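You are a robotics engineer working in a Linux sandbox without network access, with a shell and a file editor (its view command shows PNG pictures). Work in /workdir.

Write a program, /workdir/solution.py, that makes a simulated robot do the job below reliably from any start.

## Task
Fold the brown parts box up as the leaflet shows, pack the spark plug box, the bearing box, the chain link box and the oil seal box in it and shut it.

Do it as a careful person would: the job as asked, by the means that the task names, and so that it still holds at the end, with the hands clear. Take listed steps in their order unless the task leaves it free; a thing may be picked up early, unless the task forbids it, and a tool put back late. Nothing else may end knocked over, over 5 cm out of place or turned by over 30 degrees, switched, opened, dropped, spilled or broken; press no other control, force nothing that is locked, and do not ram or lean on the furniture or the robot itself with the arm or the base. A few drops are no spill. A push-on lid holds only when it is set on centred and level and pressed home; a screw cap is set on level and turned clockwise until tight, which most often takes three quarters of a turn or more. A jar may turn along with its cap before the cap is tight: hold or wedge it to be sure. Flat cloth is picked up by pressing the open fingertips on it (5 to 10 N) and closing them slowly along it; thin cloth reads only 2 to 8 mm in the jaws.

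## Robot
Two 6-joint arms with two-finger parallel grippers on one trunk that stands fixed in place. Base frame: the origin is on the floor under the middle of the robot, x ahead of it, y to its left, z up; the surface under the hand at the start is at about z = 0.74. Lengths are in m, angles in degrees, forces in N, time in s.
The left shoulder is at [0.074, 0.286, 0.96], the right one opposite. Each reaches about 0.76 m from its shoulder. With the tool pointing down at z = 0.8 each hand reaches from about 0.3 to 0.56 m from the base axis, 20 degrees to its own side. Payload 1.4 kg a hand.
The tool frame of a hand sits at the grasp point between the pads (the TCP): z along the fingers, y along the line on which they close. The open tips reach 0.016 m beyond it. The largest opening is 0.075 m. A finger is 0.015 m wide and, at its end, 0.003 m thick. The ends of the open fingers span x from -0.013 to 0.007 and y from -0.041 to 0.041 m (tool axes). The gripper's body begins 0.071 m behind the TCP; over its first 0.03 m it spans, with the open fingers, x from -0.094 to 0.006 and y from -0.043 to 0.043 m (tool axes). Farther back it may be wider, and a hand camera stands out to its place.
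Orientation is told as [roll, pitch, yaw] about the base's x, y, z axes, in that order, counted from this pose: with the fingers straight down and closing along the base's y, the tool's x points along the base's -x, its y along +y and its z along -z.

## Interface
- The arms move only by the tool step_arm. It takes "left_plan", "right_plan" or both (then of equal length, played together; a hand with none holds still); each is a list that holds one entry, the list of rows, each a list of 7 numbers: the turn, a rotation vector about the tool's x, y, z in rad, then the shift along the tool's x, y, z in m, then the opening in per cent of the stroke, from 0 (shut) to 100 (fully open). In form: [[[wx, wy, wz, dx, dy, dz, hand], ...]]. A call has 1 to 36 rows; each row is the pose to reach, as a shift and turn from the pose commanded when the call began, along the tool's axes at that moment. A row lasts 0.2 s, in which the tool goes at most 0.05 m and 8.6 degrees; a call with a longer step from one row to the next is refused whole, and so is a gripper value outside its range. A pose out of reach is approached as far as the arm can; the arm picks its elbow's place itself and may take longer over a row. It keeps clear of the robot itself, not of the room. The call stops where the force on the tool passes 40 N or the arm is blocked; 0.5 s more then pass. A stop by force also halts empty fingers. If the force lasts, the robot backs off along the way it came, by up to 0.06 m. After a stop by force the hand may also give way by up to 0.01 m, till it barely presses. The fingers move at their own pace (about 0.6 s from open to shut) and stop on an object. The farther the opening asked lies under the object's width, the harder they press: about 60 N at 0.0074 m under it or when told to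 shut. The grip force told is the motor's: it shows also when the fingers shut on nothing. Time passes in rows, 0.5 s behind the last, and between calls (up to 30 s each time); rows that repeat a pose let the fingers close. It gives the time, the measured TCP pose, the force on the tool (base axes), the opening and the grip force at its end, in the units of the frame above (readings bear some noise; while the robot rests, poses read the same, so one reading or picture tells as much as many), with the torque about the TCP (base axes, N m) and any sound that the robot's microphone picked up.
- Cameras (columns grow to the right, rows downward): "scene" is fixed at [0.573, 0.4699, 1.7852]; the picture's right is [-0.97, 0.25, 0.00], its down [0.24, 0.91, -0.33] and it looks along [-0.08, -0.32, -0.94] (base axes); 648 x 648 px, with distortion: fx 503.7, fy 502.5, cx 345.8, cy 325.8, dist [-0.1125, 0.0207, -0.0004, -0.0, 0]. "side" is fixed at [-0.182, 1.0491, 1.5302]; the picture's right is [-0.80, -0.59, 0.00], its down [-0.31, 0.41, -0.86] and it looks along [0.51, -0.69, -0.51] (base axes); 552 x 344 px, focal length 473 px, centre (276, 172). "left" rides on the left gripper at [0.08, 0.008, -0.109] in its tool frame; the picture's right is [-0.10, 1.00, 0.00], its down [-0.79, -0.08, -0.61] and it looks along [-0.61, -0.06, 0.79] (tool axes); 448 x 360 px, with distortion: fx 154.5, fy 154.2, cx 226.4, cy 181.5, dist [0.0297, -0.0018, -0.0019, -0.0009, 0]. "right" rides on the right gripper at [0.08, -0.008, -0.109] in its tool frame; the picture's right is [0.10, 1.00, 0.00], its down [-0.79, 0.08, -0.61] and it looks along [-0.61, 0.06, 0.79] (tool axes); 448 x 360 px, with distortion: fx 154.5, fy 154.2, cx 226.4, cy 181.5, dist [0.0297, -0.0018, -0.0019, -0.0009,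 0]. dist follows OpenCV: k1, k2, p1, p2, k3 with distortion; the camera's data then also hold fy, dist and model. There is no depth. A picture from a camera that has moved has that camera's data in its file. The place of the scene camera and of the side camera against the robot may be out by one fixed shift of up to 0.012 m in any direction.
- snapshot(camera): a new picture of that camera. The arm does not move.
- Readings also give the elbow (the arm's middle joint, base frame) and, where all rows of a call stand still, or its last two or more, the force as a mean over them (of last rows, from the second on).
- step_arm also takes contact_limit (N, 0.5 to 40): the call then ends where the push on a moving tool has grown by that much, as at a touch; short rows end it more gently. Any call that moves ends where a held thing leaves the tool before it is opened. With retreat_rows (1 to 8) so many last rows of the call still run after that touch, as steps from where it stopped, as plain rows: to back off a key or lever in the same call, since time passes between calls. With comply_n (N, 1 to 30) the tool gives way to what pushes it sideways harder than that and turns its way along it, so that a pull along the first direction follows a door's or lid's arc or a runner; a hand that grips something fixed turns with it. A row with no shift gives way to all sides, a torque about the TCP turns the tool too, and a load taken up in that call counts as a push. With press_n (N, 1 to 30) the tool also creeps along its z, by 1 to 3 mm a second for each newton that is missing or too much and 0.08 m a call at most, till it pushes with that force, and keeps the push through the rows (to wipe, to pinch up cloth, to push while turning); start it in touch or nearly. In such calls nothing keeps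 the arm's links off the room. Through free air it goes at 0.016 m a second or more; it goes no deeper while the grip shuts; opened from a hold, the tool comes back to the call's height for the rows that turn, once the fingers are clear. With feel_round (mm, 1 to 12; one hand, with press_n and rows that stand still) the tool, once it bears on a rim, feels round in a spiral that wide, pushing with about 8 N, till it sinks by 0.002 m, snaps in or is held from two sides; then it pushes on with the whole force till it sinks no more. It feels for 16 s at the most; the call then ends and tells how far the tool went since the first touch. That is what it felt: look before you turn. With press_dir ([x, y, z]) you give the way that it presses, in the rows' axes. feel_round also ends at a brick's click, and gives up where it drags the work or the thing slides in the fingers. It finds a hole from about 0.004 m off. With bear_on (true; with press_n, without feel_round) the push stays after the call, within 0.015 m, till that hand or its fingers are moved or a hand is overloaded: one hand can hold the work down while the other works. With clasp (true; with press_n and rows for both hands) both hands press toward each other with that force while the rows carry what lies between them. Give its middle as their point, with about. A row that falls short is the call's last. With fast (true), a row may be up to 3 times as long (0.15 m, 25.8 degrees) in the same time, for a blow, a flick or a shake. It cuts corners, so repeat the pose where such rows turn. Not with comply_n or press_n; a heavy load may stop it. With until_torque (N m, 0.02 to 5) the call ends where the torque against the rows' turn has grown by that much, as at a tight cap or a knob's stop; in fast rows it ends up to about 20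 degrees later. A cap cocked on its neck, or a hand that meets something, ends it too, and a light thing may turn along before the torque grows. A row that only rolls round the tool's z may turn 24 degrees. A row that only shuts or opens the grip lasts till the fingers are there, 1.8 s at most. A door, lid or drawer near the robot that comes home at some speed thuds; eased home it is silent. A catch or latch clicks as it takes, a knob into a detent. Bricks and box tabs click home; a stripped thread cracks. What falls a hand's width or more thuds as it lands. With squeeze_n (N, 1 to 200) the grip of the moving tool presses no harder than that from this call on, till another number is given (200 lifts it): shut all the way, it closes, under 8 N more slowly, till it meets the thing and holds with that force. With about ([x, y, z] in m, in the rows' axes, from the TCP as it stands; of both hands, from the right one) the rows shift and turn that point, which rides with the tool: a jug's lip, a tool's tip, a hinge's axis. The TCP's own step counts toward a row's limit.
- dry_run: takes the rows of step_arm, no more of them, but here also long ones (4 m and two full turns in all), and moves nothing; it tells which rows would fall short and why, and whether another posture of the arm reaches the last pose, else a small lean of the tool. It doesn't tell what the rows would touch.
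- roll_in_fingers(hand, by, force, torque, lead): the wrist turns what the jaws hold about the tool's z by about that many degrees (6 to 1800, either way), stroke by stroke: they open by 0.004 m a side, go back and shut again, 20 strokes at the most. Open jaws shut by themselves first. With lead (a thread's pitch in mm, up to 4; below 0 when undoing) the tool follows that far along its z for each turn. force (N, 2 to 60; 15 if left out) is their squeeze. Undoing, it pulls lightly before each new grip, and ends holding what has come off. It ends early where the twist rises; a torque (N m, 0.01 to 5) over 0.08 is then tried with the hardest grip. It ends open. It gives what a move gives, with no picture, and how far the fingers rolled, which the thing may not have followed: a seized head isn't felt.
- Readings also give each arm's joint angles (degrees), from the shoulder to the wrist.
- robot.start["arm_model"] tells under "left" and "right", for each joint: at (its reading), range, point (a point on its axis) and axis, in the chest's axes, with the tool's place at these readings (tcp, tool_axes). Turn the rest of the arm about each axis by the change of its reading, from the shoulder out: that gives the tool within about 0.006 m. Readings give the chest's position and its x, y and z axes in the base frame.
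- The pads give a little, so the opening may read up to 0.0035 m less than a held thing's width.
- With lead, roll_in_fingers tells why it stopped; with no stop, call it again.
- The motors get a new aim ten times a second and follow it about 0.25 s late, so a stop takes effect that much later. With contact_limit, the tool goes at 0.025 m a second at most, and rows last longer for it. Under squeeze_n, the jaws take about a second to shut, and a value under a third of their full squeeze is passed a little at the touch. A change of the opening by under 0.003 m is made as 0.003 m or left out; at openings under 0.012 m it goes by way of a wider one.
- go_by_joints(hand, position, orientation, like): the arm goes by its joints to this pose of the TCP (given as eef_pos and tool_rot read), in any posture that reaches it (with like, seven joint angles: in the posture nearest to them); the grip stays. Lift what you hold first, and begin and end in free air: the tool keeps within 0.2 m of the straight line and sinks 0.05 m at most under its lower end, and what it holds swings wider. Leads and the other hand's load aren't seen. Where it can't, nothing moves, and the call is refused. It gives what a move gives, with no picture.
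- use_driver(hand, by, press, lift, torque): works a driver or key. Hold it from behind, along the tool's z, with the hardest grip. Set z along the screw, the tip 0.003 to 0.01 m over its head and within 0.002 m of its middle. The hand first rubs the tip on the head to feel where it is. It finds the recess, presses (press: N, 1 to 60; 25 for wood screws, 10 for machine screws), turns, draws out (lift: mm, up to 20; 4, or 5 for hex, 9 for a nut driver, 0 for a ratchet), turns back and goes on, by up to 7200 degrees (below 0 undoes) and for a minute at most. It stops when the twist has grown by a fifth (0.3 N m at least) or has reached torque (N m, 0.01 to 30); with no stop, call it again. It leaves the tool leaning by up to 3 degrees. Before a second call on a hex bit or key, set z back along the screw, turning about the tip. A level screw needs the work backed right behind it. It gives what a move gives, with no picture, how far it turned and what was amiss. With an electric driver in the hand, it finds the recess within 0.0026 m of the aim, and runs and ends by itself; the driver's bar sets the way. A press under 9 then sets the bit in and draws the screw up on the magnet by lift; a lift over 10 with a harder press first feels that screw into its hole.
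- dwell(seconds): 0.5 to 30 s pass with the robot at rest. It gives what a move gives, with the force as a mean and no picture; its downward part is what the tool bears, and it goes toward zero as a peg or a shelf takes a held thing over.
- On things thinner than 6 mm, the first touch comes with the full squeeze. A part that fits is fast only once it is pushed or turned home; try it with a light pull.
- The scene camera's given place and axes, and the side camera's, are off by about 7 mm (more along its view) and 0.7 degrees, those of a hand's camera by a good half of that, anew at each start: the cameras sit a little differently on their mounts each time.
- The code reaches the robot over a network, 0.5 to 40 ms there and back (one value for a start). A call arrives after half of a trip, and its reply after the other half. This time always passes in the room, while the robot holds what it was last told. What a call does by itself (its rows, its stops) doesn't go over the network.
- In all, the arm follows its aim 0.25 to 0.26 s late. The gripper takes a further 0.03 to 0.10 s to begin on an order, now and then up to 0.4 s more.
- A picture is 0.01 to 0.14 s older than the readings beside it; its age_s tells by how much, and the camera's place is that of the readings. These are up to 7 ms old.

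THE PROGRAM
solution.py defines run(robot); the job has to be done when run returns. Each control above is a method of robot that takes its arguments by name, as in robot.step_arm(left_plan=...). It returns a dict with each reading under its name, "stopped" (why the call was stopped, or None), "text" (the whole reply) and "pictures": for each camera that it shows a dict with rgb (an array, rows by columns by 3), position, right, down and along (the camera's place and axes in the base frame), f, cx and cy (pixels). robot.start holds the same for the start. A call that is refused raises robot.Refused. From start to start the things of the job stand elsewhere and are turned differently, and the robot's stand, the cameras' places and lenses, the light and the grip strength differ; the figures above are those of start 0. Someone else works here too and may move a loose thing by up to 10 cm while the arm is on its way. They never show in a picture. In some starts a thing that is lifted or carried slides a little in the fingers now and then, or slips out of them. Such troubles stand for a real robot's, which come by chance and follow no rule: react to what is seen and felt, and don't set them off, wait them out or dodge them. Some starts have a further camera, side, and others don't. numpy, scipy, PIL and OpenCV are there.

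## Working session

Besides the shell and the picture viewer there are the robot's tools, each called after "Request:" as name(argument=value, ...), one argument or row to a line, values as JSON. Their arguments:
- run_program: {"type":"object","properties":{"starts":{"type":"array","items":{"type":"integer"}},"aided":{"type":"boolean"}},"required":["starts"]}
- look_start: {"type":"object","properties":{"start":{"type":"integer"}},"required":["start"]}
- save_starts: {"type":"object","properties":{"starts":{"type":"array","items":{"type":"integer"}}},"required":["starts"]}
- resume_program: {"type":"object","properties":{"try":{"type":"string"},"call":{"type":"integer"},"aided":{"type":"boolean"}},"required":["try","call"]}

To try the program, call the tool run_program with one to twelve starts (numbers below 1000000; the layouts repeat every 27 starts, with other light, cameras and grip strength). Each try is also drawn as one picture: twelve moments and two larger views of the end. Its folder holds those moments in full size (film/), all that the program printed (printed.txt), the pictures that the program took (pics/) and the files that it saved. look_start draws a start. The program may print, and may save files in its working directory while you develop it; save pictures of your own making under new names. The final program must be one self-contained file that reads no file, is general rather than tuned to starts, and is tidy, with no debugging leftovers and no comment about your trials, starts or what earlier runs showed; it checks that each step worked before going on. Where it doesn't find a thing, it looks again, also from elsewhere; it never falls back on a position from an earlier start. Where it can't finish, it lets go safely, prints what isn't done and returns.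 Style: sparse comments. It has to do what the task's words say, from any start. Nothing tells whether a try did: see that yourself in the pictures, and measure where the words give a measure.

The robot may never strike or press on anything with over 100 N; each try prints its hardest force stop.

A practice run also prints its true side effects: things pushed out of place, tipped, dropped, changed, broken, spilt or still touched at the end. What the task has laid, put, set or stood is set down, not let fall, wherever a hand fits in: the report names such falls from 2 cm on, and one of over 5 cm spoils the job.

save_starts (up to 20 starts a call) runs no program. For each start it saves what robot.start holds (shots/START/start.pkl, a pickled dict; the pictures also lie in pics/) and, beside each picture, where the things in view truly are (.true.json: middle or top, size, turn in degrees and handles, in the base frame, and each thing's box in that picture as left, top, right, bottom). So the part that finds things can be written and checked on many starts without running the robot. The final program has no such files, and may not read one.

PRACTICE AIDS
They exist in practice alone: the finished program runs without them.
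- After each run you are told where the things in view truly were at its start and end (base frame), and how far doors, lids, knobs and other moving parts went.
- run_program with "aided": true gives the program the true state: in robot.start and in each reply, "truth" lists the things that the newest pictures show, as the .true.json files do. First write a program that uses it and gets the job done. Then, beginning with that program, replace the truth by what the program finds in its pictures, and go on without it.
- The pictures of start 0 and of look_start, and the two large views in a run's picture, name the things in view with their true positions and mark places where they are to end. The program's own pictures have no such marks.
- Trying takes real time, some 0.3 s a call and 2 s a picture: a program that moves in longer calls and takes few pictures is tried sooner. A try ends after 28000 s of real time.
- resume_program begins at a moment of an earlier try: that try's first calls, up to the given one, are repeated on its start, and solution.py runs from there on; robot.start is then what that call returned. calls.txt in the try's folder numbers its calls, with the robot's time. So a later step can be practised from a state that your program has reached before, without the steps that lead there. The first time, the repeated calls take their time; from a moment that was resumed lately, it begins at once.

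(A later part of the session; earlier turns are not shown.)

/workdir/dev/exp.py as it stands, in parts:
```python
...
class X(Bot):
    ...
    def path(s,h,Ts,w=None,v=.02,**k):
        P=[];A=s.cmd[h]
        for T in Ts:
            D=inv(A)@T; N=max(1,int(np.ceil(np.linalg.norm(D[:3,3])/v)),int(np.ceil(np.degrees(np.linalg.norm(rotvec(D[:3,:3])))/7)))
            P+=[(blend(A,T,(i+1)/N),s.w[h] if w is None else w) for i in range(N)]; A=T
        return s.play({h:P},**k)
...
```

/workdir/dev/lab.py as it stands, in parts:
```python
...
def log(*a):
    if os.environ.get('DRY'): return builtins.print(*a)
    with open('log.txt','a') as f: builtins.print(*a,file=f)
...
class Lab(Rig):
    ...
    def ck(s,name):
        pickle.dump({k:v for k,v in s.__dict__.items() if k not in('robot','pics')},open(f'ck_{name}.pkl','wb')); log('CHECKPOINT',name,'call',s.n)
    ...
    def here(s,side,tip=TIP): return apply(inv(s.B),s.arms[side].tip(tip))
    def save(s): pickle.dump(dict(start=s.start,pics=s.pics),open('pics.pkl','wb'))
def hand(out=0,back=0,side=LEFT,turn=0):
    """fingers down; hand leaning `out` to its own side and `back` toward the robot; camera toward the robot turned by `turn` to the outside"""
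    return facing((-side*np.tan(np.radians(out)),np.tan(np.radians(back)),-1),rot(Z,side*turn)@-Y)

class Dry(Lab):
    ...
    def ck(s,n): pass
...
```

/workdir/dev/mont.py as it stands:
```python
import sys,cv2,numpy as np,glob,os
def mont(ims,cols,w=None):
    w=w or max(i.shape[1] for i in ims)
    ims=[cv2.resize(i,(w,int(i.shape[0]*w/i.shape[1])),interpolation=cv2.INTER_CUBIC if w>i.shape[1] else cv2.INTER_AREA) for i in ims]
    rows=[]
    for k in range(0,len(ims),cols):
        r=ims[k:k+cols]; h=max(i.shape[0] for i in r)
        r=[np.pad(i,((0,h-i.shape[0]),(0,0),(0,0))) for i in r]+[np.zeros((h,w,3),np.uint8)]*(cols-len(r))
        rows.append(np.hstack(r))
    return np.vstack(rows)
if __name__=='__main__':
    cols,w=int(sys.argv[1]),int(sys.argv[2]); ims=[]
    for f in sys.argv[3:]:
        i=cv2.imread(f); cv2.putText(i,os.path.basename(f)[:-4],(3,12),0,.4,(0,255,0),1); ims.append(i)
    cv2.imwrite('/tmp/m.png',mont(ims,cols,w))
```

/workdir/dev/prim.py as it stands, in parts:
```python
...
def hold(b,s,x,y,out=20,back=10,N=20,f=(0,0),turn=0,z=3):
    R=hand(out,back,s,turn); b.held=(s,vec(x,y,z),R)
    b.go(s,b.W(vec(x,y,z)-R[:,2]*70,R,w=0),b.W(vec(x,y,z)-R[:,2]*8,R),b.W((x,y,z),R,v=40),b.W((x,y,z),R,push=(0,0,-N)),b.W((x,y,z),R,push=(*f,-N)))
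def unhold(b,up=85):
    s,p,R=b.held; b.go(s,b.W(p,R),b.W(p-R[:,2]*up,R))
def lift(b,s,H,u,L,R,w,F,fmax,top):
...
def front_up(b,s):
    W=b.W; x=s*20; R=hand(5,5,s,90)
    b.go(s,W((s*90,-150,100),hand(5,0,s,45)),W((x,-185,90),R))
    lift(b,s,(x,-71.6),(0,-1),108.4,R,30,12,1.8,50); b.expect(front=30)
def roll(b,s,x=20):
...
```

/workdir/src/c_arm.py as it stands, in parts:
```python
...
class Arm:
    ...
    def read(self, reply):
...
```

```bash
cd /workdir; cat dev/lab.py dev/prim.py solution.py; cat dev/ll dev/view.py
```

```text
import sys,pickle,builtins,os,glob
sys.path[:0]=['/workdir/src','/workdir/dev']
from c_arm import *
np.set_printoptions(precision=1,suppress=True,linewidth=200)
NAMES={'inner wall':'inner','wall top':'top','front wall':'front','back wall':'back','lid':'lid','lid flap':'flap'}
for s,n in ((LEFT,'left'),(RIGHT,'right')):
    NAMES.update({n+' side':('side',s),n+' front ear':('front ear',s),n+' back ear':('back ear',s),n+' lid wing':('wing',s)})
def short(k): return k if isinstance(k,str) else 'LR'[k[1]>0]+''.join(w[0] for w in k[0].split())
def log(*a):
    if os.environ.get('DRY'): return builtins.print(*a)
    with open('log.txt','a') as f: builtins.print(*a,file=f)
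def truth_state(things,angles=None,B=None):
    angles=dict(angles or {}); seen=[]; P=[];Q=[]
    for t in things or []:
        if 'now' in t: k=NAMES[t['name'][16:]]; angles[k]=t['now']; seen.append((k,t))
    F=fold(angles)
    for k,t in seen:
        if PANELS[k][0]=='bottom': P.append(hinge(k)[1]); Q.append(1000*vec(*t['pivot']))
    for t in things or []:
        if t['name']=='brown parts box':
            P.append(vec(0,0,MID)); Q.append(1000*vec(*t['centre'])); yaw=t['yaw']
            P=np.array(P);Q=np.array(Q); R=rot(Z,yaw)
            if len(P)>3: R=Rotation.align_vectors(Q-Q.mean(0),P-P.mean(0))[0].as_matrix()
            B=pose(R,Q.mean(0)-R@P.mean(0))
            if abs(B[2,3]-TABLE)<1.5 and B[2,2]>cos(.8): B=flat_pose(B[0,3],B[1,3],yaw_of(B))
    return angles,B,[k for k,t in seen]
class Lab(Rig):
    def __init__(s,robot,start=0,ck=None):
        super().__init__(robot); s.pics=[]; s.n=0
        if ck:
            d=pickle.load(open(sorted(glob.glob(f'/workdir/runs/{ck[0]}_start{start}/ck_{ck[1]}.pkl'))[-1],'rb')); s.__dict__.update(d)
        else:
            o=pickle.load(open('/workdir/dev/offs.pkl','rb'))
            for a in s.arms.values():
                if (start,a.name) in o: a.offset,a.shift=o[start,a.name][:6],o[start,a.name][6:]
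            s.angles,s.B,_=truth_state(robot.start['truth']); s.start={k:v for k,v in robot.start.items()}
            s.clock=0
    def call(s,c,**k):
        s.n+=1; r=super().call(c,**k); s.clock=r.get('clock',s.clock)
        if c=='step_arm':
            x=[l for l in r['text'].split('\n') if not l.startswith(('left_','right_','clock','chest','left joints','right joints'))]
            if x: log('   #',s.n,x)
        return r
    def plan(s,side,ways):
        a=s.arms[side]; q=a.goal; E=[]
        for w in ways: q,m,e=a.solve(w.point,w.R,w.tip,q); E.append(round(e))
        if max(E)>4: log('   lean off',a.name,E)
        return super().plan(side,ways)
    def play(s,plans,**o):
        n=max(map(len,plans.values())); Q=lambda k,i: plans[k][min(i,len(plans[k])-1)][0] if k in plans else s.arms[k].q
        g=[gap(s.arms[-1].bulk(Q(-1,i)),s.arms[1].bulk(Q(1,i))) for i in range(n)]
        if min(g)<25: log(f'   gap {min(g):.0f} at row {np.argmin(g)}/{n}')
        for k in plans:
            c=[min(S[(S[:,2]-S[:,3]<895)&(S[:,0]>60)][:,[0,3]]@(1,-1),default=999) for S in (s.arms[k].bulk(r[0])[:len(HAND)] for r in plans[k])]
            if min(c)<180: log(f'   body {min(c):.0f} at row {np.argmin(c)}/{n}')
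        super().play(plans,**o)
    def expect(s,*a,**k): pass
    def ck(s,name):
        pickle.dump({k:v for k,v in s.__dict__.items() if k not in('robot','pics')},open(f'ck_{name}.pkl','wb')); log('CHECKPOINT',name,'call',s.n)
    def see(s,*cams):
        seen=[]
        for c in cams or ('scene',):
            r=s.call('snapshot',camera=c); s.truth=r['truth']; s.angles,s.B,k=truth_state(r['truth'],s.angles,s.B); seen+=k
            s.pics.append(dict(n=s.n,cam=c,pic=r['pictures'][c],truth=r['truth'],q={k:a.q for k,a in s.arms.items()},width={k:a.width for k,a in s.arms.items()},push={k:a.push for k,a in s.arms.items()}))
        for p in s.pics[-len(cams or 'x'):]: p.update(angles=dict(s.angles),B=s.B,seen=seen)
        return seen
    def rep(s,tag,side=None,tip=TIP,cams=('scene',)):
        seen=s.see(*cams); o=f'{s.n} t={s.clock} {tag}'
        if side:
            a=s.arms[side]; Bi=inv(s.B)
            o+=f' goal{apply(Bi@a.jacobian(a.goal)[0],tip)} tip{apply(Bi,a.tip(tip))} F{(a.force@s.B[:3,:3]).round()} w{a.width:.1f}'
        log(o,f'box{s.B[:3,3].round()} {yaw_of(s.B):.1f} t{np.degrees(np.arccos(min(1,s.B[2,2]))):.0f}',' '.join(f"{short(k)}={v:.0f}{'' if k in seen else '?'}" for k,v in s.angles.items() if abs(v)>1.5))
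    def W(s,p,R,tip=TIP,w=None,push=(0,0,0),v=150): return Way(apply(s.B,p),s.B[:3,:3]@R,tip,w,s.B[:3,:3]@vec(*push),v)
    def go(s,side,*ways,**k): s.move({side:ways},**k)
    def hop(s,side,way): s.jump(side,s.arms[side].solve(way.point,way.R,way.tip)[0])
    def here(s,side,tip=TIP): return apply(inv(s.B),s.arms[side].tip(tip))
    def save(s): pickle.dump(dict(start=s.start,pics=s.pics),open('pics.pkl','wb'))
def hand(out=0,back=0,side=LEFT,turn=0):
    """fingers down; hand leaning `out` to its own side and `back` toward the robot; camera toward the robot turned by `turn` to the outside"""
    return facing((-side*np.tan(np.radians(out)),np.tan(np.radians(back)),-1),rot(Z,side*turn)@-Y)

class Dry(Lab):
    def __init__(s,B,angles={},start=0):
        class R: pass
        R.start=pickle.load(open('/workdir/runs/021_start0/pics.pkl','rb'))['start']; super().__init__(R,start); s.B=B; s.angles=dict(angles)
        for a in s.arms.values(): a.offset*=0; a.shift*=0
    def call(s,c,**k):
        s.n+=1
        for a in s.arms.values(): a.q=a.goal
        return dict(stopped=None)
    def jump(s,side,q): super().jump(side,q); s.arms[side].q=q
    def see(s,*c): return []
    def rep(s,tag,*a,**k): log(tag)
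    def ck(s,n): pass
    def expect(s,A={},**k): s.angles.update(A); s.angles.update(k)
from lab import *
def finger(w):
    z=np.arange(16,-72,-2.); t=np.interp(-z,[-16,0,20,38,55,71],[1.4,3.9,8.7,16,26,26]); back=np.maximum(z-19,-70)
    P=[np.c_[x+0*z,s*(w/2+y)+0*z,z] for s in(1,-1) for x in (8,back,(8+back)/2) for y in (0,t)]
    return np.vstack(P)
def inside(name,p,m=0):
    O=np.array(PANELS[name][3],float); E=np.roll(O,-1,0)-O; d=p[:,None,:2]-O
    c=(E[:,0]*d[...,1]-E[:,1]*d[...,0])/norm(E); a=np.sign(np.sum(O[:,0]*np.roll(O[:,1],-1)-O[:,1]*np.roll(O[:,0],-1)))
    return (a*c>-m).all(1)
def touch(angles,name,x,y,R,tip=TIP,w=0):
    T=fold(angles)[name]; P=apply(T,(x,y,0)); L=apply(inv(T),(finger(w)-tip)@R.T+P)
    k=inside(name,L,.5); return P-T[:3,2]*max(0,L[k,2].max()),T[:3,2]
def hold(b,s,x,y,out=20,back=10,N=20,f=(0,0),turn=0,z=3):
    R=hand(out,back,s,turn); b.held=(s,vec(x,y,z),R)
    b.go(s,b.W(vec(x,y,z)-R[:,2]*70,R,w=0),b.W(vec(x,y,z)-R[:,2]*8,R),b.W((x,y,z),R,v=40),b.W((x,y,z),R,push=(0,0,-N)),b.W((x,y,z),R,push=(*f,-N)))
def unhold(b,up=85):
    s,p,R=b.held; b.go(s,b.W(p,R),b.W(p-R[:,2]*up,R))
def lift(b,s,H,u,L,R,w,F,fmax,top):
    W=b.W; cam=(b.arms[s].name,); H=vec(*H,0); u=vec(*u,0)
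    tip=TIP+(0,np.sign(R[:,1]@u)*w/2,0)
    b.go(s,W(H+u*(L+10)+70*Z,R,tip,w),W(H+u*(L+10)+20*Z,R,tip),W(H+u*(L+7)+6*Z,R,tip,v=40),W(H+u*(L+6),R,tip,v=25),W(H+u*L,R,tip,v=20,push=-3*u-2*Z),W(H+u*L,R,tip,push=-3*u-12*Z))
    z=b.here(s,tip)[2]; ways=[W(H+u*L+z*Z,R,tip,push=-F*u-14*Z)]
    for a in range(0,top+1,5):
        f=min(fmax,a/5); r=u*cos(a)+Z*sin(a); t=Z*cos(a)-u*sin(a); c=u*cos(a/2)+Z*sin(a/2)
        ways.append(W(H+r*L+z*Z,R,tip,push=-F*min(1,1.3-a/70)*c+f*t,v=20*L/50))
    b.go(s,*ways); b.rep(f'lift{a}',s,tip,cam)
    p=b.here(s,tip); b.go(s,W(p,R,tip),W(H+u*(L+10)+p[2]*.7*Z,R,tip)); b.rep('off',s,tip,cam)
def sweep(b,s,name,x,y,R,A,f=3,v=50,hinge=None,tip=TIP,w=0,lead=0):
    ways=[]
    for a in A:
        p,n=touch({**b.angles,(hinge or name):a},name,x,y,R,tip,w); ways.append(b.W(p+n*lead,R,tip,w,push=f*n,v=v))
    return ways
def side(b,s,hold_s=5):
    W=b.W; cam=(b.arms[s].name,); k=('side',s)
    b.move({s:[W((s*160,0,90),hand(10,5,s))],-s:[W((-s*40,0,90),hand(22,10,-s),w=0)]})
    hold(b,-s,-s*10,0,22,N=33,f=(s*8,0))
    lift(b,s,(s*96.5,0),(s,0),51.5,hand(8,0,s),30,26,2.5,40)
    R=hand(28,6,s)
    b.go(s,W((s*160,0,22),R,w=0),W((s*156,0,8),R),*sweep(b,s,k,s*138,0,R,range(20,141,10),f=4)); b.rep('138',s,TIP,cam)
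    b.wait(hold_s)
    b.go(s,*sweep(b,s,k,s*140,0,R,(120,100,80,65),f=0),W((s*140,0,80),R)); b.expect({k:78}); b.rep('off',s,TIP,cam+('scene',))
def ear(b,s,e,stops=((-15,0,15,30),(45,60),(75,90),(105,120,135,150))):
    W=b.W; cam=(b.arms[s].name,); k=('front ear' if e<0 else 'back ear',s); I=np.interp; A=dict(b.angles)
    def R(a):
        if e<0: return hand(I(a,[0,45,90,150],[32,25,12,5]),I(a,[0,45,110,150],[15,28,28,15]),s,I(a,[0,60,120],[-10,-30,0]))
        return hand(I(a,[0,45,90,150],[32,20,8,3]),I(a,[0,45,110,150],[0,0,0,0]),s,0)
    def at(a,f=1.2,v=70):
        p,n=touch({**A,k:a},k,s*I(a,[30,90],[113,128]),e*I(a,[30,90],[120,113]),R(a)); return W(p,R(a),w=0,push=f*n,v=v)
    p=apply(inv(b.B),at(-15).point); b.go(s,W(p-R(0)[:,2]*70,R(0),w=0))
    for st in stops: b.go(s,*map(at,st)); b.rep(f'ear{st[-1]}',s,TIP,cam)
    b.wait(2)
    w=[at(a,f=0,v=100) for a in range(st[-1]-15,60,-15)]; p=apply(inv(b.B),w[-1].point)
    b.go(s,*w,W(p+Z*60,R(70))); b.expect({k:80}); b.rep('off',s,TIP,cam+('scene',))
def drag(b,goal,N=9,mu=1.):
    B=b.B; R={s:rot(Z,-90)@hand(15,10,s) for s in(-1,1)}
    P={s:apply(inv(B),B[:3,3]+rot(Z,-wrap(yaw_of(goal)-yaw_of(B))/2)@vec(0,-s*122,3)) for s in(-1,1)}
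    at=lambda s,t,z=0: apply(blend(B,goal,t),P[s])+z*Z
    b.move({s:[Way(at(s,0,60),R[s],opening=0),Way(at(s,0,8),R[s]),Way(at(s,0),R[s],speed=40),Way(at(s,0),R[s],push=-N*Z)] for s in(-1,1)})
    n=int(max(norm(at(s,1)-at(s,0)) for s in(-1,1))/10)+1
    b.move({s:[Way(at(s,t),R[s],push=-N*Z+mu*N*unit(at(s,t)-at(s,t-.01))) for t in np.linspace(0,1,n+1)[1:]]+[Way(at(s,1),R[s],push=-N*Z),Way(at(s,1),R[s]),Way(at(s,1,70),R[s])] for s in(-1,1)})
    b.rep('dragged')
def front_up(b,s):
    W=b.W; x=s*20; R=hand(5,5,s,90)
    b.go(s,W((s*90,-150,100),hand(5,0,s,45)),W((x,-185,90),R))
    lift(b,s,(x,-71.6),(0,-1),108.4,R,30,12,1.8,50); b.expect(front=30)
def roll(b,s,x=20):
    W=b.W; x=s*x; cam=(b.arms[s].name,); R=hand(8,3,s,90); g=np.sign(R[1,1]); tip=lambda w: TIP+(0,g*(w/2+.7),0)
    A=dict(b.angles); a0=A['front']
    def at(a,phi,w=60,f=2,r=38,v=60):
        p,n=touch({**A,'front':a,'top':phi/2,'inner':phi/2},'inner',x,-129.4-r,R,tip(w),w); return W(p,R,tip(w),w,push=f*n,v=v)
    phi=A.get('top',0)+A.get('inner',0); p=apply(inv(b.B),at(a0,phi,10).point)
    b.go(s,W(p+(0,-12,30),R,tip(10),10),W(p+(0,-12,0),R,tip(10),10),*[at(a,phi,10) for a in np.arange(a0,91,10)],at(90,phi,10)); b.rep('up',s,tip(10),cam)
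    b.go(s,*[at(90,k,f=4,w=min(60,10+k)) for k in (30,45,60)]); b.rep('60',s,tip(60),cam)
    b.go(s,*[at(90,k,f=5) for k in (75,90,105)]); b.rep('105',s,tip(60),cam+('scene',))
    b.go(s,at(90,120,50,5),at(90,135,42,5),at(90,150,32,4)); b.rep('150',s,tip(32),cam+('scene',))
    b.go(s,W((x,-68.3,16),R,TIP,20,v=20),W((x,-68.3,16),R,TIP,12)); b.rep('170',s,TIP,cam)
    b.go(s,*[W((x,-68.3,16),R,TIP,0)]*6,squeeze_n=25); b.rep('pinch',s,TIP,cam+('scene',))
    b.go(s,W((x,-68.3,16),R,TIP,40),squeeze_n=200); b.rep('open',s,TIP,cam+('scene',))
    b.go(s,W((x,-68.3,100),R,TIP,40)); b.rep('up',s,TIP,cam+('scene','side'))
def which(robot): return {0.434:0,0.424:19,0.458:23}[robot.start['truth'][0]['centre'][0]]
import sys
sys.path.insert(0,'/workdir/dev')
from prim import *
def seq(b):
    side(b,RIGHT); unhold(b); side(b,LEFT); b.ck('sides')
    unhold(b,40); hold(b,RIGHT,35,45,18,N=15)
    ear(b,LEFT,-1); unhold(b)
    b.move({RIGHT:[b.W((150,-60,100),hand(10,10,RIGHT))],LEFT:[b.W((-70,10,100),hand(20,10,LEFT))]})
    hold(b,LEFT,-35,45,18,N=15); ear(b,RIGHT,-1)
    b.rep('ears',cams=('left','right','scene','side')); b.ck('ears')
    unhold(b,40); hold(b,LEFT,-30,50,18,N=25,turn=45)
    front_up(b,RIGHT); b.ck('lifted')
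    roll(b,RIGHT); b.ck('rolled')
def run(robot):
    b=Lab(robot,0)
    try:
        for s in (LEFT,RIGHT): b.hop(s,b.W((s*150,0,130),hand(10,10,s)))
        drag(b,flat_pose(460,50,-90))
        seq(b)
    finally: b.save()
if __name__=='__main__':
    b=Dry(flat_pose(460,50,-90))
    for s in (LEFT,RIGHT): b.hop(s,b.W((s*150,0,130),hand(10,10,s)))
    seq(b)
#!/bin/bash
n=$(ls -d /workdir/runs/* | tail -1 | xargs basename | cut -d_ -f1)
for d in /workdir/runs/${n}_*; do echo "== $(basename $d)"; cat $d/log.txt 2>/dev/null | ${1:-cat}; done
import sys,glob,os,cv2,pickle,numpy as np
from mont import mont
# usage: view.py run[_startN] cams n0 n1|- cols width [x0 y0 x1 y1]
a=sys.argv[1:]
run=a.pop(0) if a[0][0].isdigit() else ''
d=sorted(glob.glob(f'/workdir/runs/{run}*'),key=os.path.getmtime)[-1]
cams=a[0].split(','); ims=[]
sel=[int(x) for x in a[1].split(',') if x] if a[2]=='-' else range(int(a[1]),int(a[2])+1)
for p in pickle.load(open(d+'/pics.pkl','rb'))['pics']:
    if p['cam'] in cams and (p['n'] in sel or a[2]=='-' and any(0<k-p['n']<len(cams) for k in sel)):
        i=p['pic']['rgb'][...,::-1]; w=int(a[4]); h=w*4//5
        if p['cam'] in('scene','side'):
            from base import project
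            c=project(p['pic'],p['B'][:3,3]/1000+(0,0,.03)); r=int(os.environ.get('R',110))
            i=cv2.getRectSubPix(np.ascontiguousarray(i),(2*r,2*r*4//5),tuple(map(float,c)))
        elif len(a)>5: x0,y0,x1,y1=map(int,a[5:9]); i=i[y0:y1,x0:x1]
        i=cv2.resize(i,(w,h),interpolation=cv2.INTER_CUBIC)
        cv2.putText(i,f"{p['n']} {p['cam']}",(3,14),0,.5,(0,255,0),1); ims.append(i)
cv2.imwrite('/tmp/m.png',mont(ims[:24],int(a[3]))); print(d,len(ims))
```

```bash
cd /workdir; ls; ls start0 start0/pics; ls runs | tail -8; cat dev/lay.py; cat dev/handview.py; cat dev/base.py; cat dev/flatfit.py
```

```text
dev
pics
runs
shots
solution.py
src
start0
start0:
pics

start0/pics:
000_left.json
000_left.png
000_right.json
000_right.png
000_scene.json
000_scene.png
000_side.json
000_side.png
019_start0
019_start19
020_start0
020_start19
021_start0
022_start0
023_start0
024_start0
import pickle,json,sys
from base import *
from mont import mont
S=.3
xs=np.arange(1000,100,-1/S); ys=np.arange(800,-560,-1/S)
Y,X_=np.meshgrid(ys,xs); G=np.stack([X_,Y,np.full_like(Y,742)],-1)/1000
ims=[]
for s in range(int(sys.argv[1]),int(sys.argv[2])):
    d=pickle.load(open(f'../shots/{s}/start.pkl','rb')); c=d['pictures']['scene']
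    uv=project(c,G).astype('f4'); i=cv2.remap(c['rgb'],uv[...,0],uv[...,1],cv2.INTER_CUBIC)[...,::-1].copy()
    for x in range(200,1000,100): cv2.line(i,(0,int((1000-x)*S)),(6,int((1000-x)*S)),(0,255,0)); cv2.putText(i,str(x//100),(8,int((1000-x)*S)+4),0,.3,(0,255,0))
    cv2.line(i,(int(800*S),0),(int(800*S),8),(0,255,0)); cv2.drawMarker(i,(int(800*S),int(580*S)),(0,255,0),0,8)
    cv2.putText(i,str(s),(30,14),0,.5,(0,255,0)); ims.append(i)
cv2.imwrite('/tmp/m.png',mont(ims,4))
import sys; sys.path[:0]=['/workdir/dev','/workdir/src']
from prim import *
from base import project,cam_pose
from mont import mont
o=pickle.load(open('/workdir/dev/offs.pkl','rb')); ims=[]
for run,ns in (('022',(32,)),('021',(32,50))):
  d=pickle.load(open(f'/workdir/runs/{run}_start0/pics.pkl','rb'))
  arms={s:Arm(d['start'],s) for s in(-1,1)}
  for a in arms.values(): a.offset,a.shift=o[0,a.name][:6],o[0,a.name][6:]
  for p in d['pics']:
    if p['n'] not in ns: continue
    c=p['pic']; C=cam_pose(c); C[:3,3]*=1000; k=2.2
    i=(255*(c['rgb'][...,::-1]/255.)**.45).astype('u1'); i=cv2.resize(i,None,fx=k,fy=k,interpolation=cv2.INTER_CUBIC)
    S=[arms[t].bulk(p['q'][t]) for t in(-1,1)]; D=norm(S[0][:,None,:3]-S[1][:,:3])-S[0][:,3:]-S[1][:,3]; print(run,p['n'],D.min(),np.unravel_index(D.argmin(),D.shape),len(HAND))
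    M=np.zeros(i.shape[:2],'u1')
    for s in np.vstack(S): cv2.circle(M,tuple(((project(c,s[:3],C)+.5)*k).astype(int)),int(k*c['f']*s[3]/((s[:3]-C[:3,3])@C[:3,2])),1,-1)
    i[cv2.morphologyEx(M,cv2.MORPH_GRADIENT,np.ones((2,2)))>0]=(0,255,0)
    m=project(c,p['B'][:3,3]+(-40,0,150),C)*k; ims.append(cv2.getRectSubPix(i,(540,540),tuple(map(float,m))))
cv2.imwrite('/tmp/m.png',mont(ims,3))
import time
import numpy as np
import cv2
from scipy.spatial.transform import Rotation as Rot

DOWN = np.diag([-1.0, 1.0, -1.0])
HANDS = ("left", "right")
np.set_printoptions(precision=4, suppress=True, linewidth=200)

def vec(*a): return np.array(a, float)
def unit(v): return np.asarray(v, float) / np.linalg.norm(v)
def rot(axis, deg): return Rot.from_rotvec(unit(axis) * np.radians(deg)).as_matrix()
def rx(d): return rot((1, 0, 0), d)
def ry(d): return rot((0, 1, 0), d)
def rz(d): return rot((0, 0, 1), d)
def rotvec(R): return Rot.from_matrix(R).as_rotvec()
def pose(R=None, p=(0, 0, 0)):
    T = np.eye(4)
    if R is not None: T[:3, :3] = R
    T[:3, 3] = p
    return T
def inv(T): return pose(T[:3, :3].T, -T[:3, :3].T @ T[:3, 3])
def apply(T, p): return np.asarray(p, float) @ T[:3, :3].T + T[:3, 3]
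def blend(A, B, t):
    return pose(A[:3, :3] @ Rot.from_rotvec(t * rotvec(A[:3, :3].T @ B[:3, :3])).as_matrix(), A[:3, 3] + t * (B[:3, 3] - A[:3, 3]))
def read_pose(r, h):
    return pose(Rot.from_euler("xyz", r[h + "_tool_rot"], degrees=True).as_matrix() @ DOWN, r[h + "_eef_pos"])

class Chain:
    def __init__(self, start, h):
        m = start["arm_model"][h]
        keep = [0, 1, 3, 4, 5, 6]
        self.at = np.array(m["at"])[keep]
        self.lim = np.array(m["range"])[keep]
        chest = np.array(start["chest position"])
        self.pt = np.array(m["point"])[keep] + chest
        self.ax = np.array([unit(m["axis"][i]) for i in keep])
        u, _, v = np.linalg.svd(np.array(m["tool_axes"]).T)
        self.T0 = pose(u @ v, np.array(m["tcp"]) + chest)
    def fk(self, q, full=False):
        T = np.eye(4); pts = []; axs = []; Ts=[]
        for i in range(6):
            pts.append(apply(T, self.pt[i])); axs.append(T[:3, :3] @ self.ax[i])
            R = cv2.Rodrigues(self.ax[i] * np.radians(q[i] - self.at[i]))[0]
            T = T @ pose(R, self.pt[i] - R @ self.pt[i]); Ts.append(T)
        T = T @ self.T0
        return (T, np.array(pts), np.array(axs)) if full else T
    def jac(self, q):
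        T, P, A = self.fk(q, True)
        return T, np.vstack([np.cross(A, T[:3, 3] - P).T, A.T])
    def ik(self, T, q=None, n=60, margin=0):
        q = np.array(self.at if q is None else q, float)
        W = np.array([1, 1, 1, .2, .2, .2])
        for _ in range(n):
            F, J = self.jac(q)
            e = np.r_[T[:3, 3] - F[:3, 3], cv2.Rodrigues(T[:3, :3] @ F[:3, :3].T)[0].ravel()] * W
            if np.linalg.norm(e) < 1e-4: break
            J = J * W[:, None]
            d = np.degrees(np.linalg.solve(J.T @ J + 1e-4 * np.eye(6), J.T @ e))
            q = np.clip(q + d * min(1, 25 / np.abs(d).max()), self.lim[:, 0] + margin, self.lim[:, 1] - margin)
        return q, np.linalg.norm(e)

def project(cam, P, T=None):
    T = cam_pose(cam) if T is None else T
    c = (np.asarray(P, float) - T[:3, 3]) @ T[:3, :3]
    z = np.maximum(c[..., 2], 1e-4)
    x, y = c[..., 0] / z, c[..., 1] / z
    k1, k2, p1, p2, k3 = cam.get("dist", np.zeros(5))
    r2 = np.minimum(x * x + y * y, 5)
    s = 1 + r2 * (k1 + r2 * (k2 + r2 * k3))
    u = x * s + 2 * p1 * x * y + p2 * (r2 + 2 * x * x)
    v = y * s + p1 * (r2 + 2 * y * y) + 2 * p2 * x * y
    return np.stack([cam["cx"] + cam["f"] * u, cam["cy"] + cam.get("fy", cam["f"]) * v], -1)
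def cam_pose(cam):
    u, _, v = np.linalg.svd(np.array([cam["right"], cam["down"], cam["along"]], float).T)
    return pose(u @ v, cam["position"])
from base import *
from scipy.ndimage import map_coordinates
from scipy.optimize import least_squares
HALF=[(0,301),(77,301),(87,257),(92.5,255),(93,250),(135,234),(135,177),(121,152),(106,134),(96,128),None,(100,127.5),(136,127.5),(146,110),(146,68),(148,68),(148,-68),(145,-68),(145,-112),(135,-129),(100,-129),None,(92,-131),(90,-180),(70,-180),None,(68,-184),(38,-184),None,(34,-180),(0,-180),None,(71,-63),(34,-63),None,(34,-69),(71,-69)]
HALF=HALF[:-5]+[(34,-62.5),(71,-62.5),None,(71,-67.5),(34,-67.5)][::-1]
def flat_edges(step=5):
    P=[];N=[]
    for a,b in zip(HALF,HALF[1:]):
        if a is None or b is None: continue
        a,b=np.array(a,float),np.array(b,float); L=np.linalg.norm(b-a)
        if L<8: continue
        t=(b-a)/L; n=np.array([-t[1],t[0]])
        for s in np.linspace(3,L-3,max(2,int(L/step))):
            for m in (1,-1):
                P.append([(a+s*t)[0]*m,(a+s*t)[1],2.5]); N.append([n[0]*m,n[1],0])
    return np.array(P)/1000,np.array(N)
FP,FN=flat_edges()
def brown(rgb):
    f=rgb.astype('f4'); return (f[...,0]-f[...,2])/(f.sum(-1)+30)
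def delta(x): return pose(cv2.Rodrigues(np.array(x[:3],float))[0],x[3:])
def fit_flat(cam,C,ranges=(25,14,7,4,3)):
    """C: camera pose in box frame"""
    F=cv2.GaussianBlur(brown(cam['rgb']),(0,0),.7); V=cam['rgb'].mean(-1); H,W=F.shape
    dark=cv2.dilate(cv2.morphologyEx((V<60).astype('u1'),cv2.MORPH_OPEN,np.ones((5,5))),np.ones((5,5)))
    for rg in ranges:
        uv=project(cam,FP,C); t=np.cross(FN,[0,0,1]); d=project(cam,FP+t*1e-3,C)-uv; d/=np.linalg.norm(d,axis=1)[:,None]+1e-9
        n=np.c_[-d[:,1],d[:,0]]; n*=np.sign(((project(cam,FP+FN*1e-3,C)-uv)*n).sum(1))[:,None]
        ok=(((FP-C[:3,3])@C[:3,2])>.03)&(uv[:,0]>3)&(uv[:,0]<W-4)&(uv[:,1]>3)&(uv[:,1]<H-4)
        s=np.arange(-rg-1,rg+1.1,.5); X=uv[:,None]+s[None,:,None]*n[:,None]
        prof=map_coordinates(F,[X[...,1],X[...,0]],order=1,mode='nearest'); D=map_coordinates(dark,[X[...,1],X[...,0]],order=0,mode='nearest')
        g=(prof[:,:-4]-prof[:,4:])*(D[:,2:-2]==0); k=g.argmax(1); i=np.arange(len(k)); ok&=(g[i,k]>.025)&(k>0)&(k<g.shape[1]-1)
        k=np.clip(k,1,g.shape[1]-2); off=s[2:-2][k]+.25*(g[i,k+1]-g[i,k-1])/(2*g[i,k]-g[i,k-1]-g[i,k+1]+1e-9)
        tgt=(uv+off[:,None]*n)[ok]; nn=n[ok]; P=FP[ok]
        if ok.sum()<12: return C,0,9
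        f=lambda x: np.r_[((project(cam,P,C@delta(x))-tgt)*nn).sum(1),x[:3]*10,x[3:]*50]
        r=least_squares(f,np.zeros(6),loss='cauchy',f_scale=max(.5,rg/5)); C=C@delta(r.x)
    e=np.abs(r.fun[:-6]); return C,int((e<1).sum()),float(np.median(e))
```

View /workdir/start0/pics/000_scene.png

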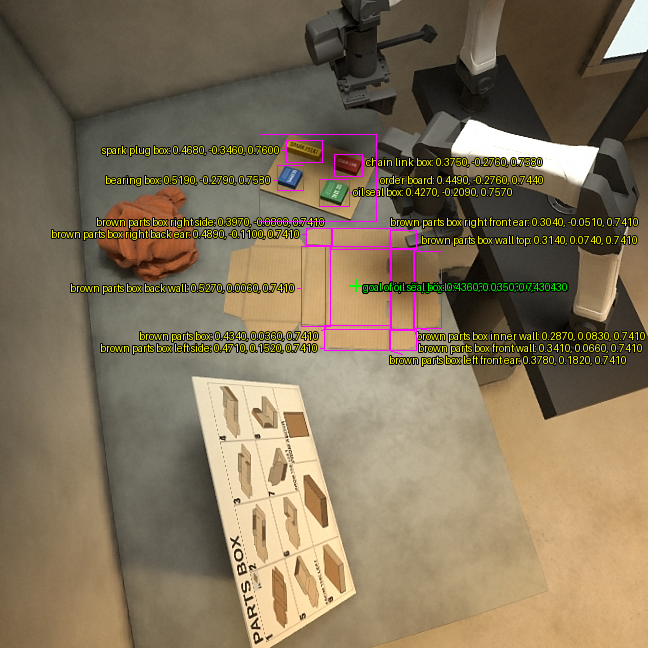

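```bash
cd /workdir; python - <<'E'
import re
p=open('dev/prim.py').read()
p=p.replace("W=b.W; x=s*20; R=hand(5,5,s,90)","W=b.W; x=s*55; R=hand(14,5,s,90)")
p=p.replace("def roll(b,s,x=20):","def roll(b,s,x=55):").replace("R=hand(8,3,s,90); g=","R=hand(16,3,s,90); g=")
open('dev/prim.py','w').write(p)
s=open('solution.py').read()
s=s.replace("hold(b,LEFT,-30,50,18,N=25,turn=45)","hold(b,LEFT,-48,20,26,N=25,turn=0)")
open('solution.py','w').write(s)
E
DRY=1 python solution.py | tail -32
```

```text
lift40
off
138
off
lift40
off
138
off
ear30
ear60
ear90
ear150
off
ear30
ear60
ear90
ear150
off
ears
lift50
off
up
60
105
150
170
pinch
open
up
```

Request:
run_program(
  starts=[0],
  aided=true,
)

```text
start 0: the program crashed; ended at 126 s after 76 calls; force stops 1, the hardest at 47 N; side effects: pk box is still touched; pk box inner is still touched; picture: runs/025_start0/film.png
truly, at the start (base frame, m): brown parts box middle [0.434, 0.036, 0.741], turned -108.0 degrees; spark plug box middle [0.468, -0.346, 0.76], turned 53.0 degrees; brown parts box inside top [0.436, 0.035, 0.743], turned -108.0 degrees; bearing box middle [0.519, -0.279, 0.758], turned 53.0 degrees; chain link box middle [0.375, -0.276, 0.758], turned 53.0 degrees; oil seal box middle [0.427, -0.209, 0.757], turned 53.0 degrees; brown parts box inner wall middle [0.287, 0.083, 0.741], turned to -0.0 degrees (shut 90.0, open 0.0); brown parts box wall top middle [0.314, 0.074, 0.741], turned to -0.0 degrees (shut 90.0, open 0.0); brown parts box front wall middle [0.341, 0.066, 0.741], turned to -0.0 degrees (shut 90.0, open 0.0); brown parts box right front ear middle [0.304, -0.051, 0.741], turned to -0.0 degrees (shut 90.0, open 0.0); brown parts box right side middle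 [0.397, -0.08, 0.741], turned to 0.0 degrees (shut 90.0, open 0.0); brown parts box left front ear middle [0.378, 0.182, 0.741], turned to -0.0 degrees (shut 90.0, open 0.0); order board middle [0.449, -0.276, 0.744], turned 53.0 degrees; brown parts box left side middle [0.471, 0.152, 0.741], turned to 0.0 degrees (shut 90.0, open 0.0); brown parts box back wall middle [0.527, 0.006, 0.741], turned to -0.0 degrees (shut 90.0, open 0.0); brown parts box right back ear middle [0.489, -0.11, 0.741], turned to 0.0 degrees (shut 90.0, open 0.0)
truly, at the end (base frame, m): brown parts box middle [0.453, 0.046, 0.741], turned -98.0 degrees; spark plug box middle [0.468, -0.346, 0.76], turned 53.0 degrees; brown parts box inside top [0.454, 0.046, 0.743], turned -98.0 degrees; bearing box middle [0.519, -0.279, 0.758], turned 53.0 degrees; chain link box middle [0.375, -0.276, 0.758], turned 53.0 degrees; oil seal box middle [0.427, -0.209, 0.757], turned 53.0 degrees; brown parts box left side middle [0.468, 0.152, 0.765], turned to 65.8 degrees (shut 90.0, open 0.0); brown parts box inner wall middle [0.3, 0.068, 0.741], turned to 0.1 degrees (shut 90.0, open 0.0); brown parts box wall top middle [0.328, 0.064, 0.742], turned to -0.1 degrees (shut 90.0, open 0.0); brown parts box left back ear middle [0.564, 0.139, 0.764], turned to -1.3 degrees (shut 90.0, open 0.0); brown parts box left front ear middle [0.391, 0.136, 0.777], turned to 79.4 degrees (shut 90.0, open 0.0); brown parts box back wall middle [0.549, 0.032, 0.742], turned to 0.0 degrees (shut 90.0, open 0.0); brown parts box front wall middle [0.356, 0.06, 0.742], turned to 0.0 degrees (shut 90.0, open 0.0); brown parts box right front ear middle [0.369, -0.022, 0.776], turned to 79.9 degrees (shut 90.0,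 open 0.0); brown parts box right side middle [0.438, -0.059, 0.765], turned to 67.4 degrees (shut 90.0, open 0.0); brown parts box lid middle [0.64, 0.019, 0.742], turned to -0.0 degrees (shut 90.0, open 0.0)
truly, parts that move: brown parts box inner wall turns from 90 (shut) to 0 (open) degrees: -0 at the start, -0.2 to 0.1 on the way, 0.1 at the end; brown parts box wall top turns from 90 (shut) to 0 (open) degrees: -0 at the start, -0.4 to -0 on the way, -0.1 at the end; brown parts box front wall turns from 90 (shut) to 0 (open) degrees: -0 at the start, -0 to 0.7 on the way, 0 at the end; brown parts box right front ear turns from 90 (shut) to 0 (open) degrees: -0 at the start, -6.5 to 145.1 on the way, 79.9 at the end; brown parts box right side turns from 90 (shut) to 0 (open) degrees: 0 at the start, 0 to 137.7 on the way, 67.4 at the end; brown parts box left front ear turns from 90 (shut) to 0 (open) degrees: -0 at the start, -1.9 to 143.9 on the way, 79.4 at the end; brown parts box left side turns from 90 (shut) to 0 (open) degrees: 0 at the start, 0 to 135.3 on the way, 65.8 at the end; brown parts box back wall turns from 90 (shut) to 0 (open) degrees: -0 at the start, -0 to -0 on the way, 0 at the end
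Traceback (most recent call last):
  File "solution.py", line 19, in run
    seq(b)
    ~~~^^^
  File "solution.py", line 13, in seq
    roll(b,RIGHT); b.ck('rolled')
    ~~~~^^^^^^^^^
  File "/workdir/dev/prim.py", line 72, in roll
    b.go(s,W(p+(0,-12,30),R,tip(10),10),W(p+(0,-12,0),R,tip(10),10),*[at(a,phi,10) for a in np.arange(a0,91,10)],at(90,phi,10)); b.rep('up',s,tip(10),cam)
    ~~~~^^^^^^^^^^^^^^^^^^^^^^^^^^^^^^^^^^^^^^^^^^^^^^^^^^^^^^^^^^^^^^^^^^^^^^^^^^^^^^^^^^^^^^^^^^^^^^^^^^^^^^^^^^^^^^^^^^^^^^^
  File "/workdir/dev/lab.py", line 74, in go
    def go(s,side,*ways,**k): s.move({side:ways},**k)
                              ~~~~~~^^^^^^^^^^^^^^^^^
  File "/workdir/src/c_arm.py", line 201, in move
    self.play({s: sum(legs, []) for s, legs in plans.items()}, **options)
    ~~~~~~~~~^^^^^^^^^^^^^^^^^^^^^^^^^^^^^^^^^^^^^^^^^^^^^^^^^^^^^^^^^^^^
  File "/workdir/dev/lab.py", line 56, in play
    super().play(plans,**o)
    ~~~~~~~~~~~~^^^^^^^^^^^
  File "/workdir/src/c_arm.py", line 192, in play
    raise Failed(f"the arm stopped: {stopped}")
a_geom.Failed: the arm stopped: stopped in row 4 (right hand): the force on the tool passed its limit at 47 N (the readings are from after the stop); the commanded pose is now the measured one
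```

```bash
cd /workdir; dev/ll | sed 's/ t=[0-9.]*//' | cut -c1-200; cd dev; python view.py 025 right,scene 60 80 3 440
```

```text
== 025_start0
5 dragged box[450.  46. 740.] -98.9 t0 
10 lift40 goal[135.8  -0.1  31.2] tip[100.6  -5.1  40.6] F[ 1. -2. -1.] w29.6 box[450.  46. 740.] -98.9 t0 Rs=11
12 off goal[158.    0.   28.4] tip[158.8  -3.7  27.8] F[-4.  7. -3.] w29.6 box[450.  46. 740.] -98.9 t0 Rs=11
14 138 goal[66.2 -0.  30. ] tip[70.5 -2.3 27. ] F[ 8. -6.  6.] w0.0 box[450.  46. 740.] -98.9 t0 Rfe=-2 Rs=136 Rbe=-2
18 off goal[139.6   0.3  80. ] tip[138.5   2.3  79.6] F[-1. -0. -3.] w0.0 box[450.  45. 740.] -99.0 t0 Rs=80
24 lift40 goal[-135.2   -0.5   30.5] tip[-129.5   -0.5   30.5] F[-12.   5.   2.] w30.8 box[451.  46. 740.] -98.9 t0 Rs=80 Ls=38
26 off goal[-158.     0.    21.4] tip[-161.6   -1.5   20.7] F[0. 0. 3.] w29.6 box[451.  46. 740.] -98.9 t0 Rs=80 Ls=16
28 138 goal[-66.    0.1  30. ] tip[-68.3  -1.   28. ] F[-4. -4.  5.] w0.0 box[451.  46. 740.] -98.9 t0 Rs=80 Ls=135
32 off goal[-140.    -0.1   80. ] tip[-141.3    1.1   78.6] F[ 2. -1. -3.] w0.0 box[451.  46. 740.] -98.9 t0 Rs=80 Ls=78
CHECKPOINT sides call 32
37 ear30 goal[ -76.4 -114.6   22.3] tip[ -76.9 -120.2   21.3] F[-2.  4. -4.] w0.0 box[451.  47. 740.] -98.9 t0 Rs=80 Lfe=26 Ls=78
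39 ear60 goal[-63.4 -97.7  32.8] tip[ -62.2 -101.4   32.4] F[-0. -1. -4.] w0.0 box[451.  47. 740.] -98.9 t0 Rs=80 Lfe=58 Ls=78
41 ear90 goal[-58.9 -78.6  41.4] tip[-57.8 -77.5  40.3] F[-1. -5.  3.] w0.0 box[451.  47. 740.] -98.9 t0 Rs=80 Lfe=94 Ls=78
43 ear150 goal[-74.2 -33.4  38.2] tip[-72.2 -24.3  39.6] F[-0. -4.  1.] w0.0 box[451.  47. 740.] -98.9 t0 Rs=80 Lfe=144 Ls=68
47 off goal[-60.7 -90.   97.2] tip[-60.3 -82.7  99.4] F[ 1. -1. -3.] w0.0 box[451.  47. 740.] -98.7 t0 Rs=80 Lfe=79 Ls=66
   body 154 at row 0/12
53 ear30 goal[  76.6 -114.7   21.9] tip[  79.  -118.1   20. ] F[ 0.  0. -4.] w0.0 box[451.  47. 740.] -98.7 t0 Rfe=24 Rs=80 Lfe=79 Ls=66
   body 175 at row 0/3
55 ear60 goal[ 62.6 -97.5  32.1] tip[ 60.1 -97.3  34. ] F[ 4. -2.  2.] w0.0 box[451.  47. 740.] -98.7 t0 Rfe=62 Rs=78 Lfe=79 Ls=66
57 ear90 goal[ 58.1 -78.6  40.5] tip[ 56.5 -78.   40.8] F[ 5. -3.  2.] w0.0 box[451.  47. 740.] -98.7 t0 Rfe=91 Rs=79 Lfe=79 Ls=66
59 ear150 goal[ 73.2 -33.5  37.8] tip[ 69.  -26.1  39.5] F[ 4. -4.  2.] w0.0 box[451.  47. 740.] -98.7 t0 Rfe=145 Rs=73 Lfe=79 Ls=66
63 off goal[ 60.  -89.5  96.4] tip[ 55.9 -87.3  97.9] F[ 0.  1. -5.] w0.0 box[451.  47. 740.] -98.9 t0 Rfe=80 Rs=67 Lfe=79 Ls=66
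67 ears box[451.  47. 740.] -98.9 t0 Rfe=80 Rs=67 Lfe=79 Ls=66
CHECKPOINT ears call 67
73 lift50 goal[  52.3 -144.    83.3] tip[  54.8 -128.6   85.4] F[ 3. -3. -2.] w30.0 box[453.  46. 740.] -98.0 t0 Rfe=80 Rs=67 Lfe=79 Ls=66
75 off goal[  55.  -190.    59.8] tip[  54.6 -191.    60. ] F[-6.  3. -1.] w30.0 box[453.  46. 740.] -98.0 t0 Rfe=80 Rs=67 Lfe=79 Ls=66
CHECKPOINT lifted call 75
   # 76 ['stops so far: 1, the hardest at 47 N', 'stopped in row 4 (right hand): the force on the tool passed its limit at 47 N (the readings are from after the stop); the commanded pose is now the me
/workdir/runs/025_start0 6
```

View /tmp/m.png

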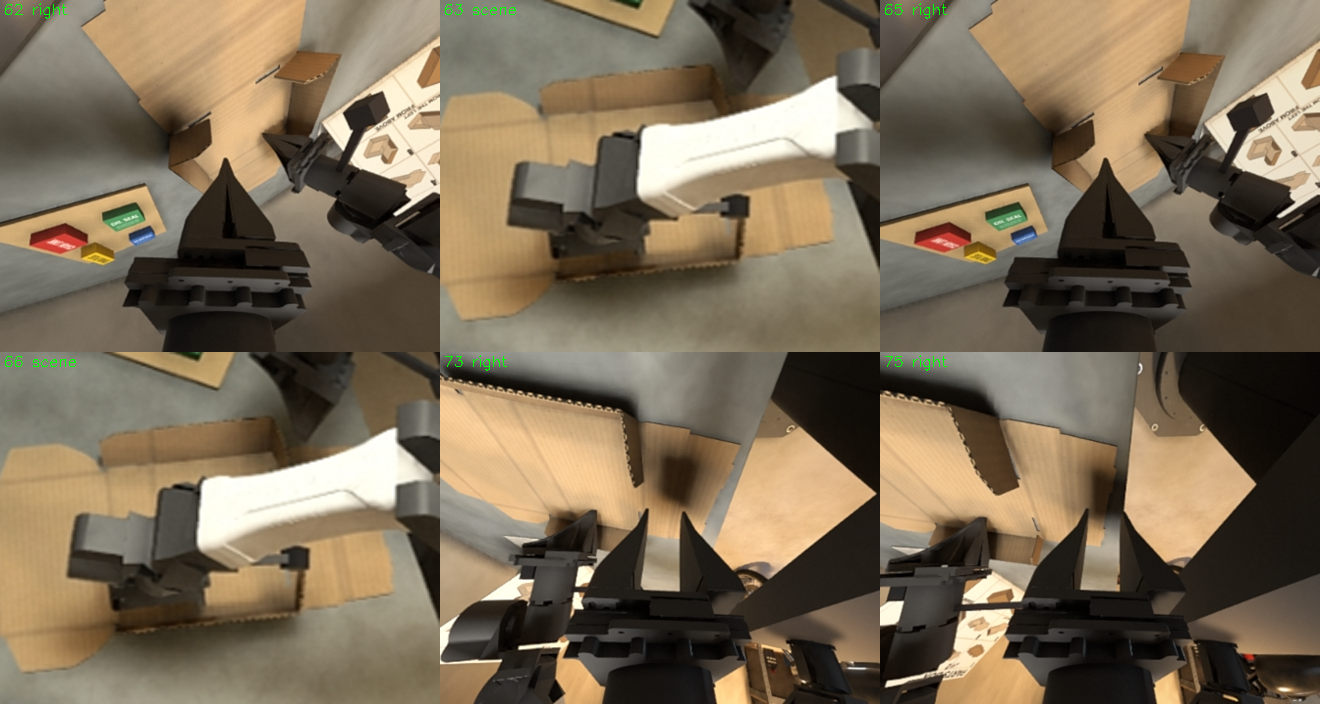

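```bash
cd /workdir; python - <<'E'
p=open('dev/prim.py').read()
p=p.replace("lift(b,s,(x,-71.6),(0,-1),108.4,R,30,12,1.8,50)","lift(b,s,(x,-71.6),(0,-1),112.4,R,30,24,1.8,45)")
p=p.replace("z=b.here(s,tip)[2]; ways=","log('  seat',b.here(s,tip)); z=b.here(s,tip)[2]; ways=")
p=p.replace("    A=dict(b.angles); a0=A['front']\n","    A=dict(b.angles); a0=A['front']; assert a0>5\n")
open('dev/prim.py','w').write(p)
E
cat > solution.py <<'E'
import sys
sys.path.insert(0,'/workdir/dev')
from prim import *
def run(robot):
    b=Lab(robot,0,('025','ears'))
    try:
        unhold(b,40); hold(b,LEFT,-48,10,26,N=32,turn=0,f=(0,-8))
        front_up(b,RIGHT); b.ck('lifted')
        roll(b,RIGHT); b.ck('rolled')
    finally: b.save()
E
```

```text
(no output)
```

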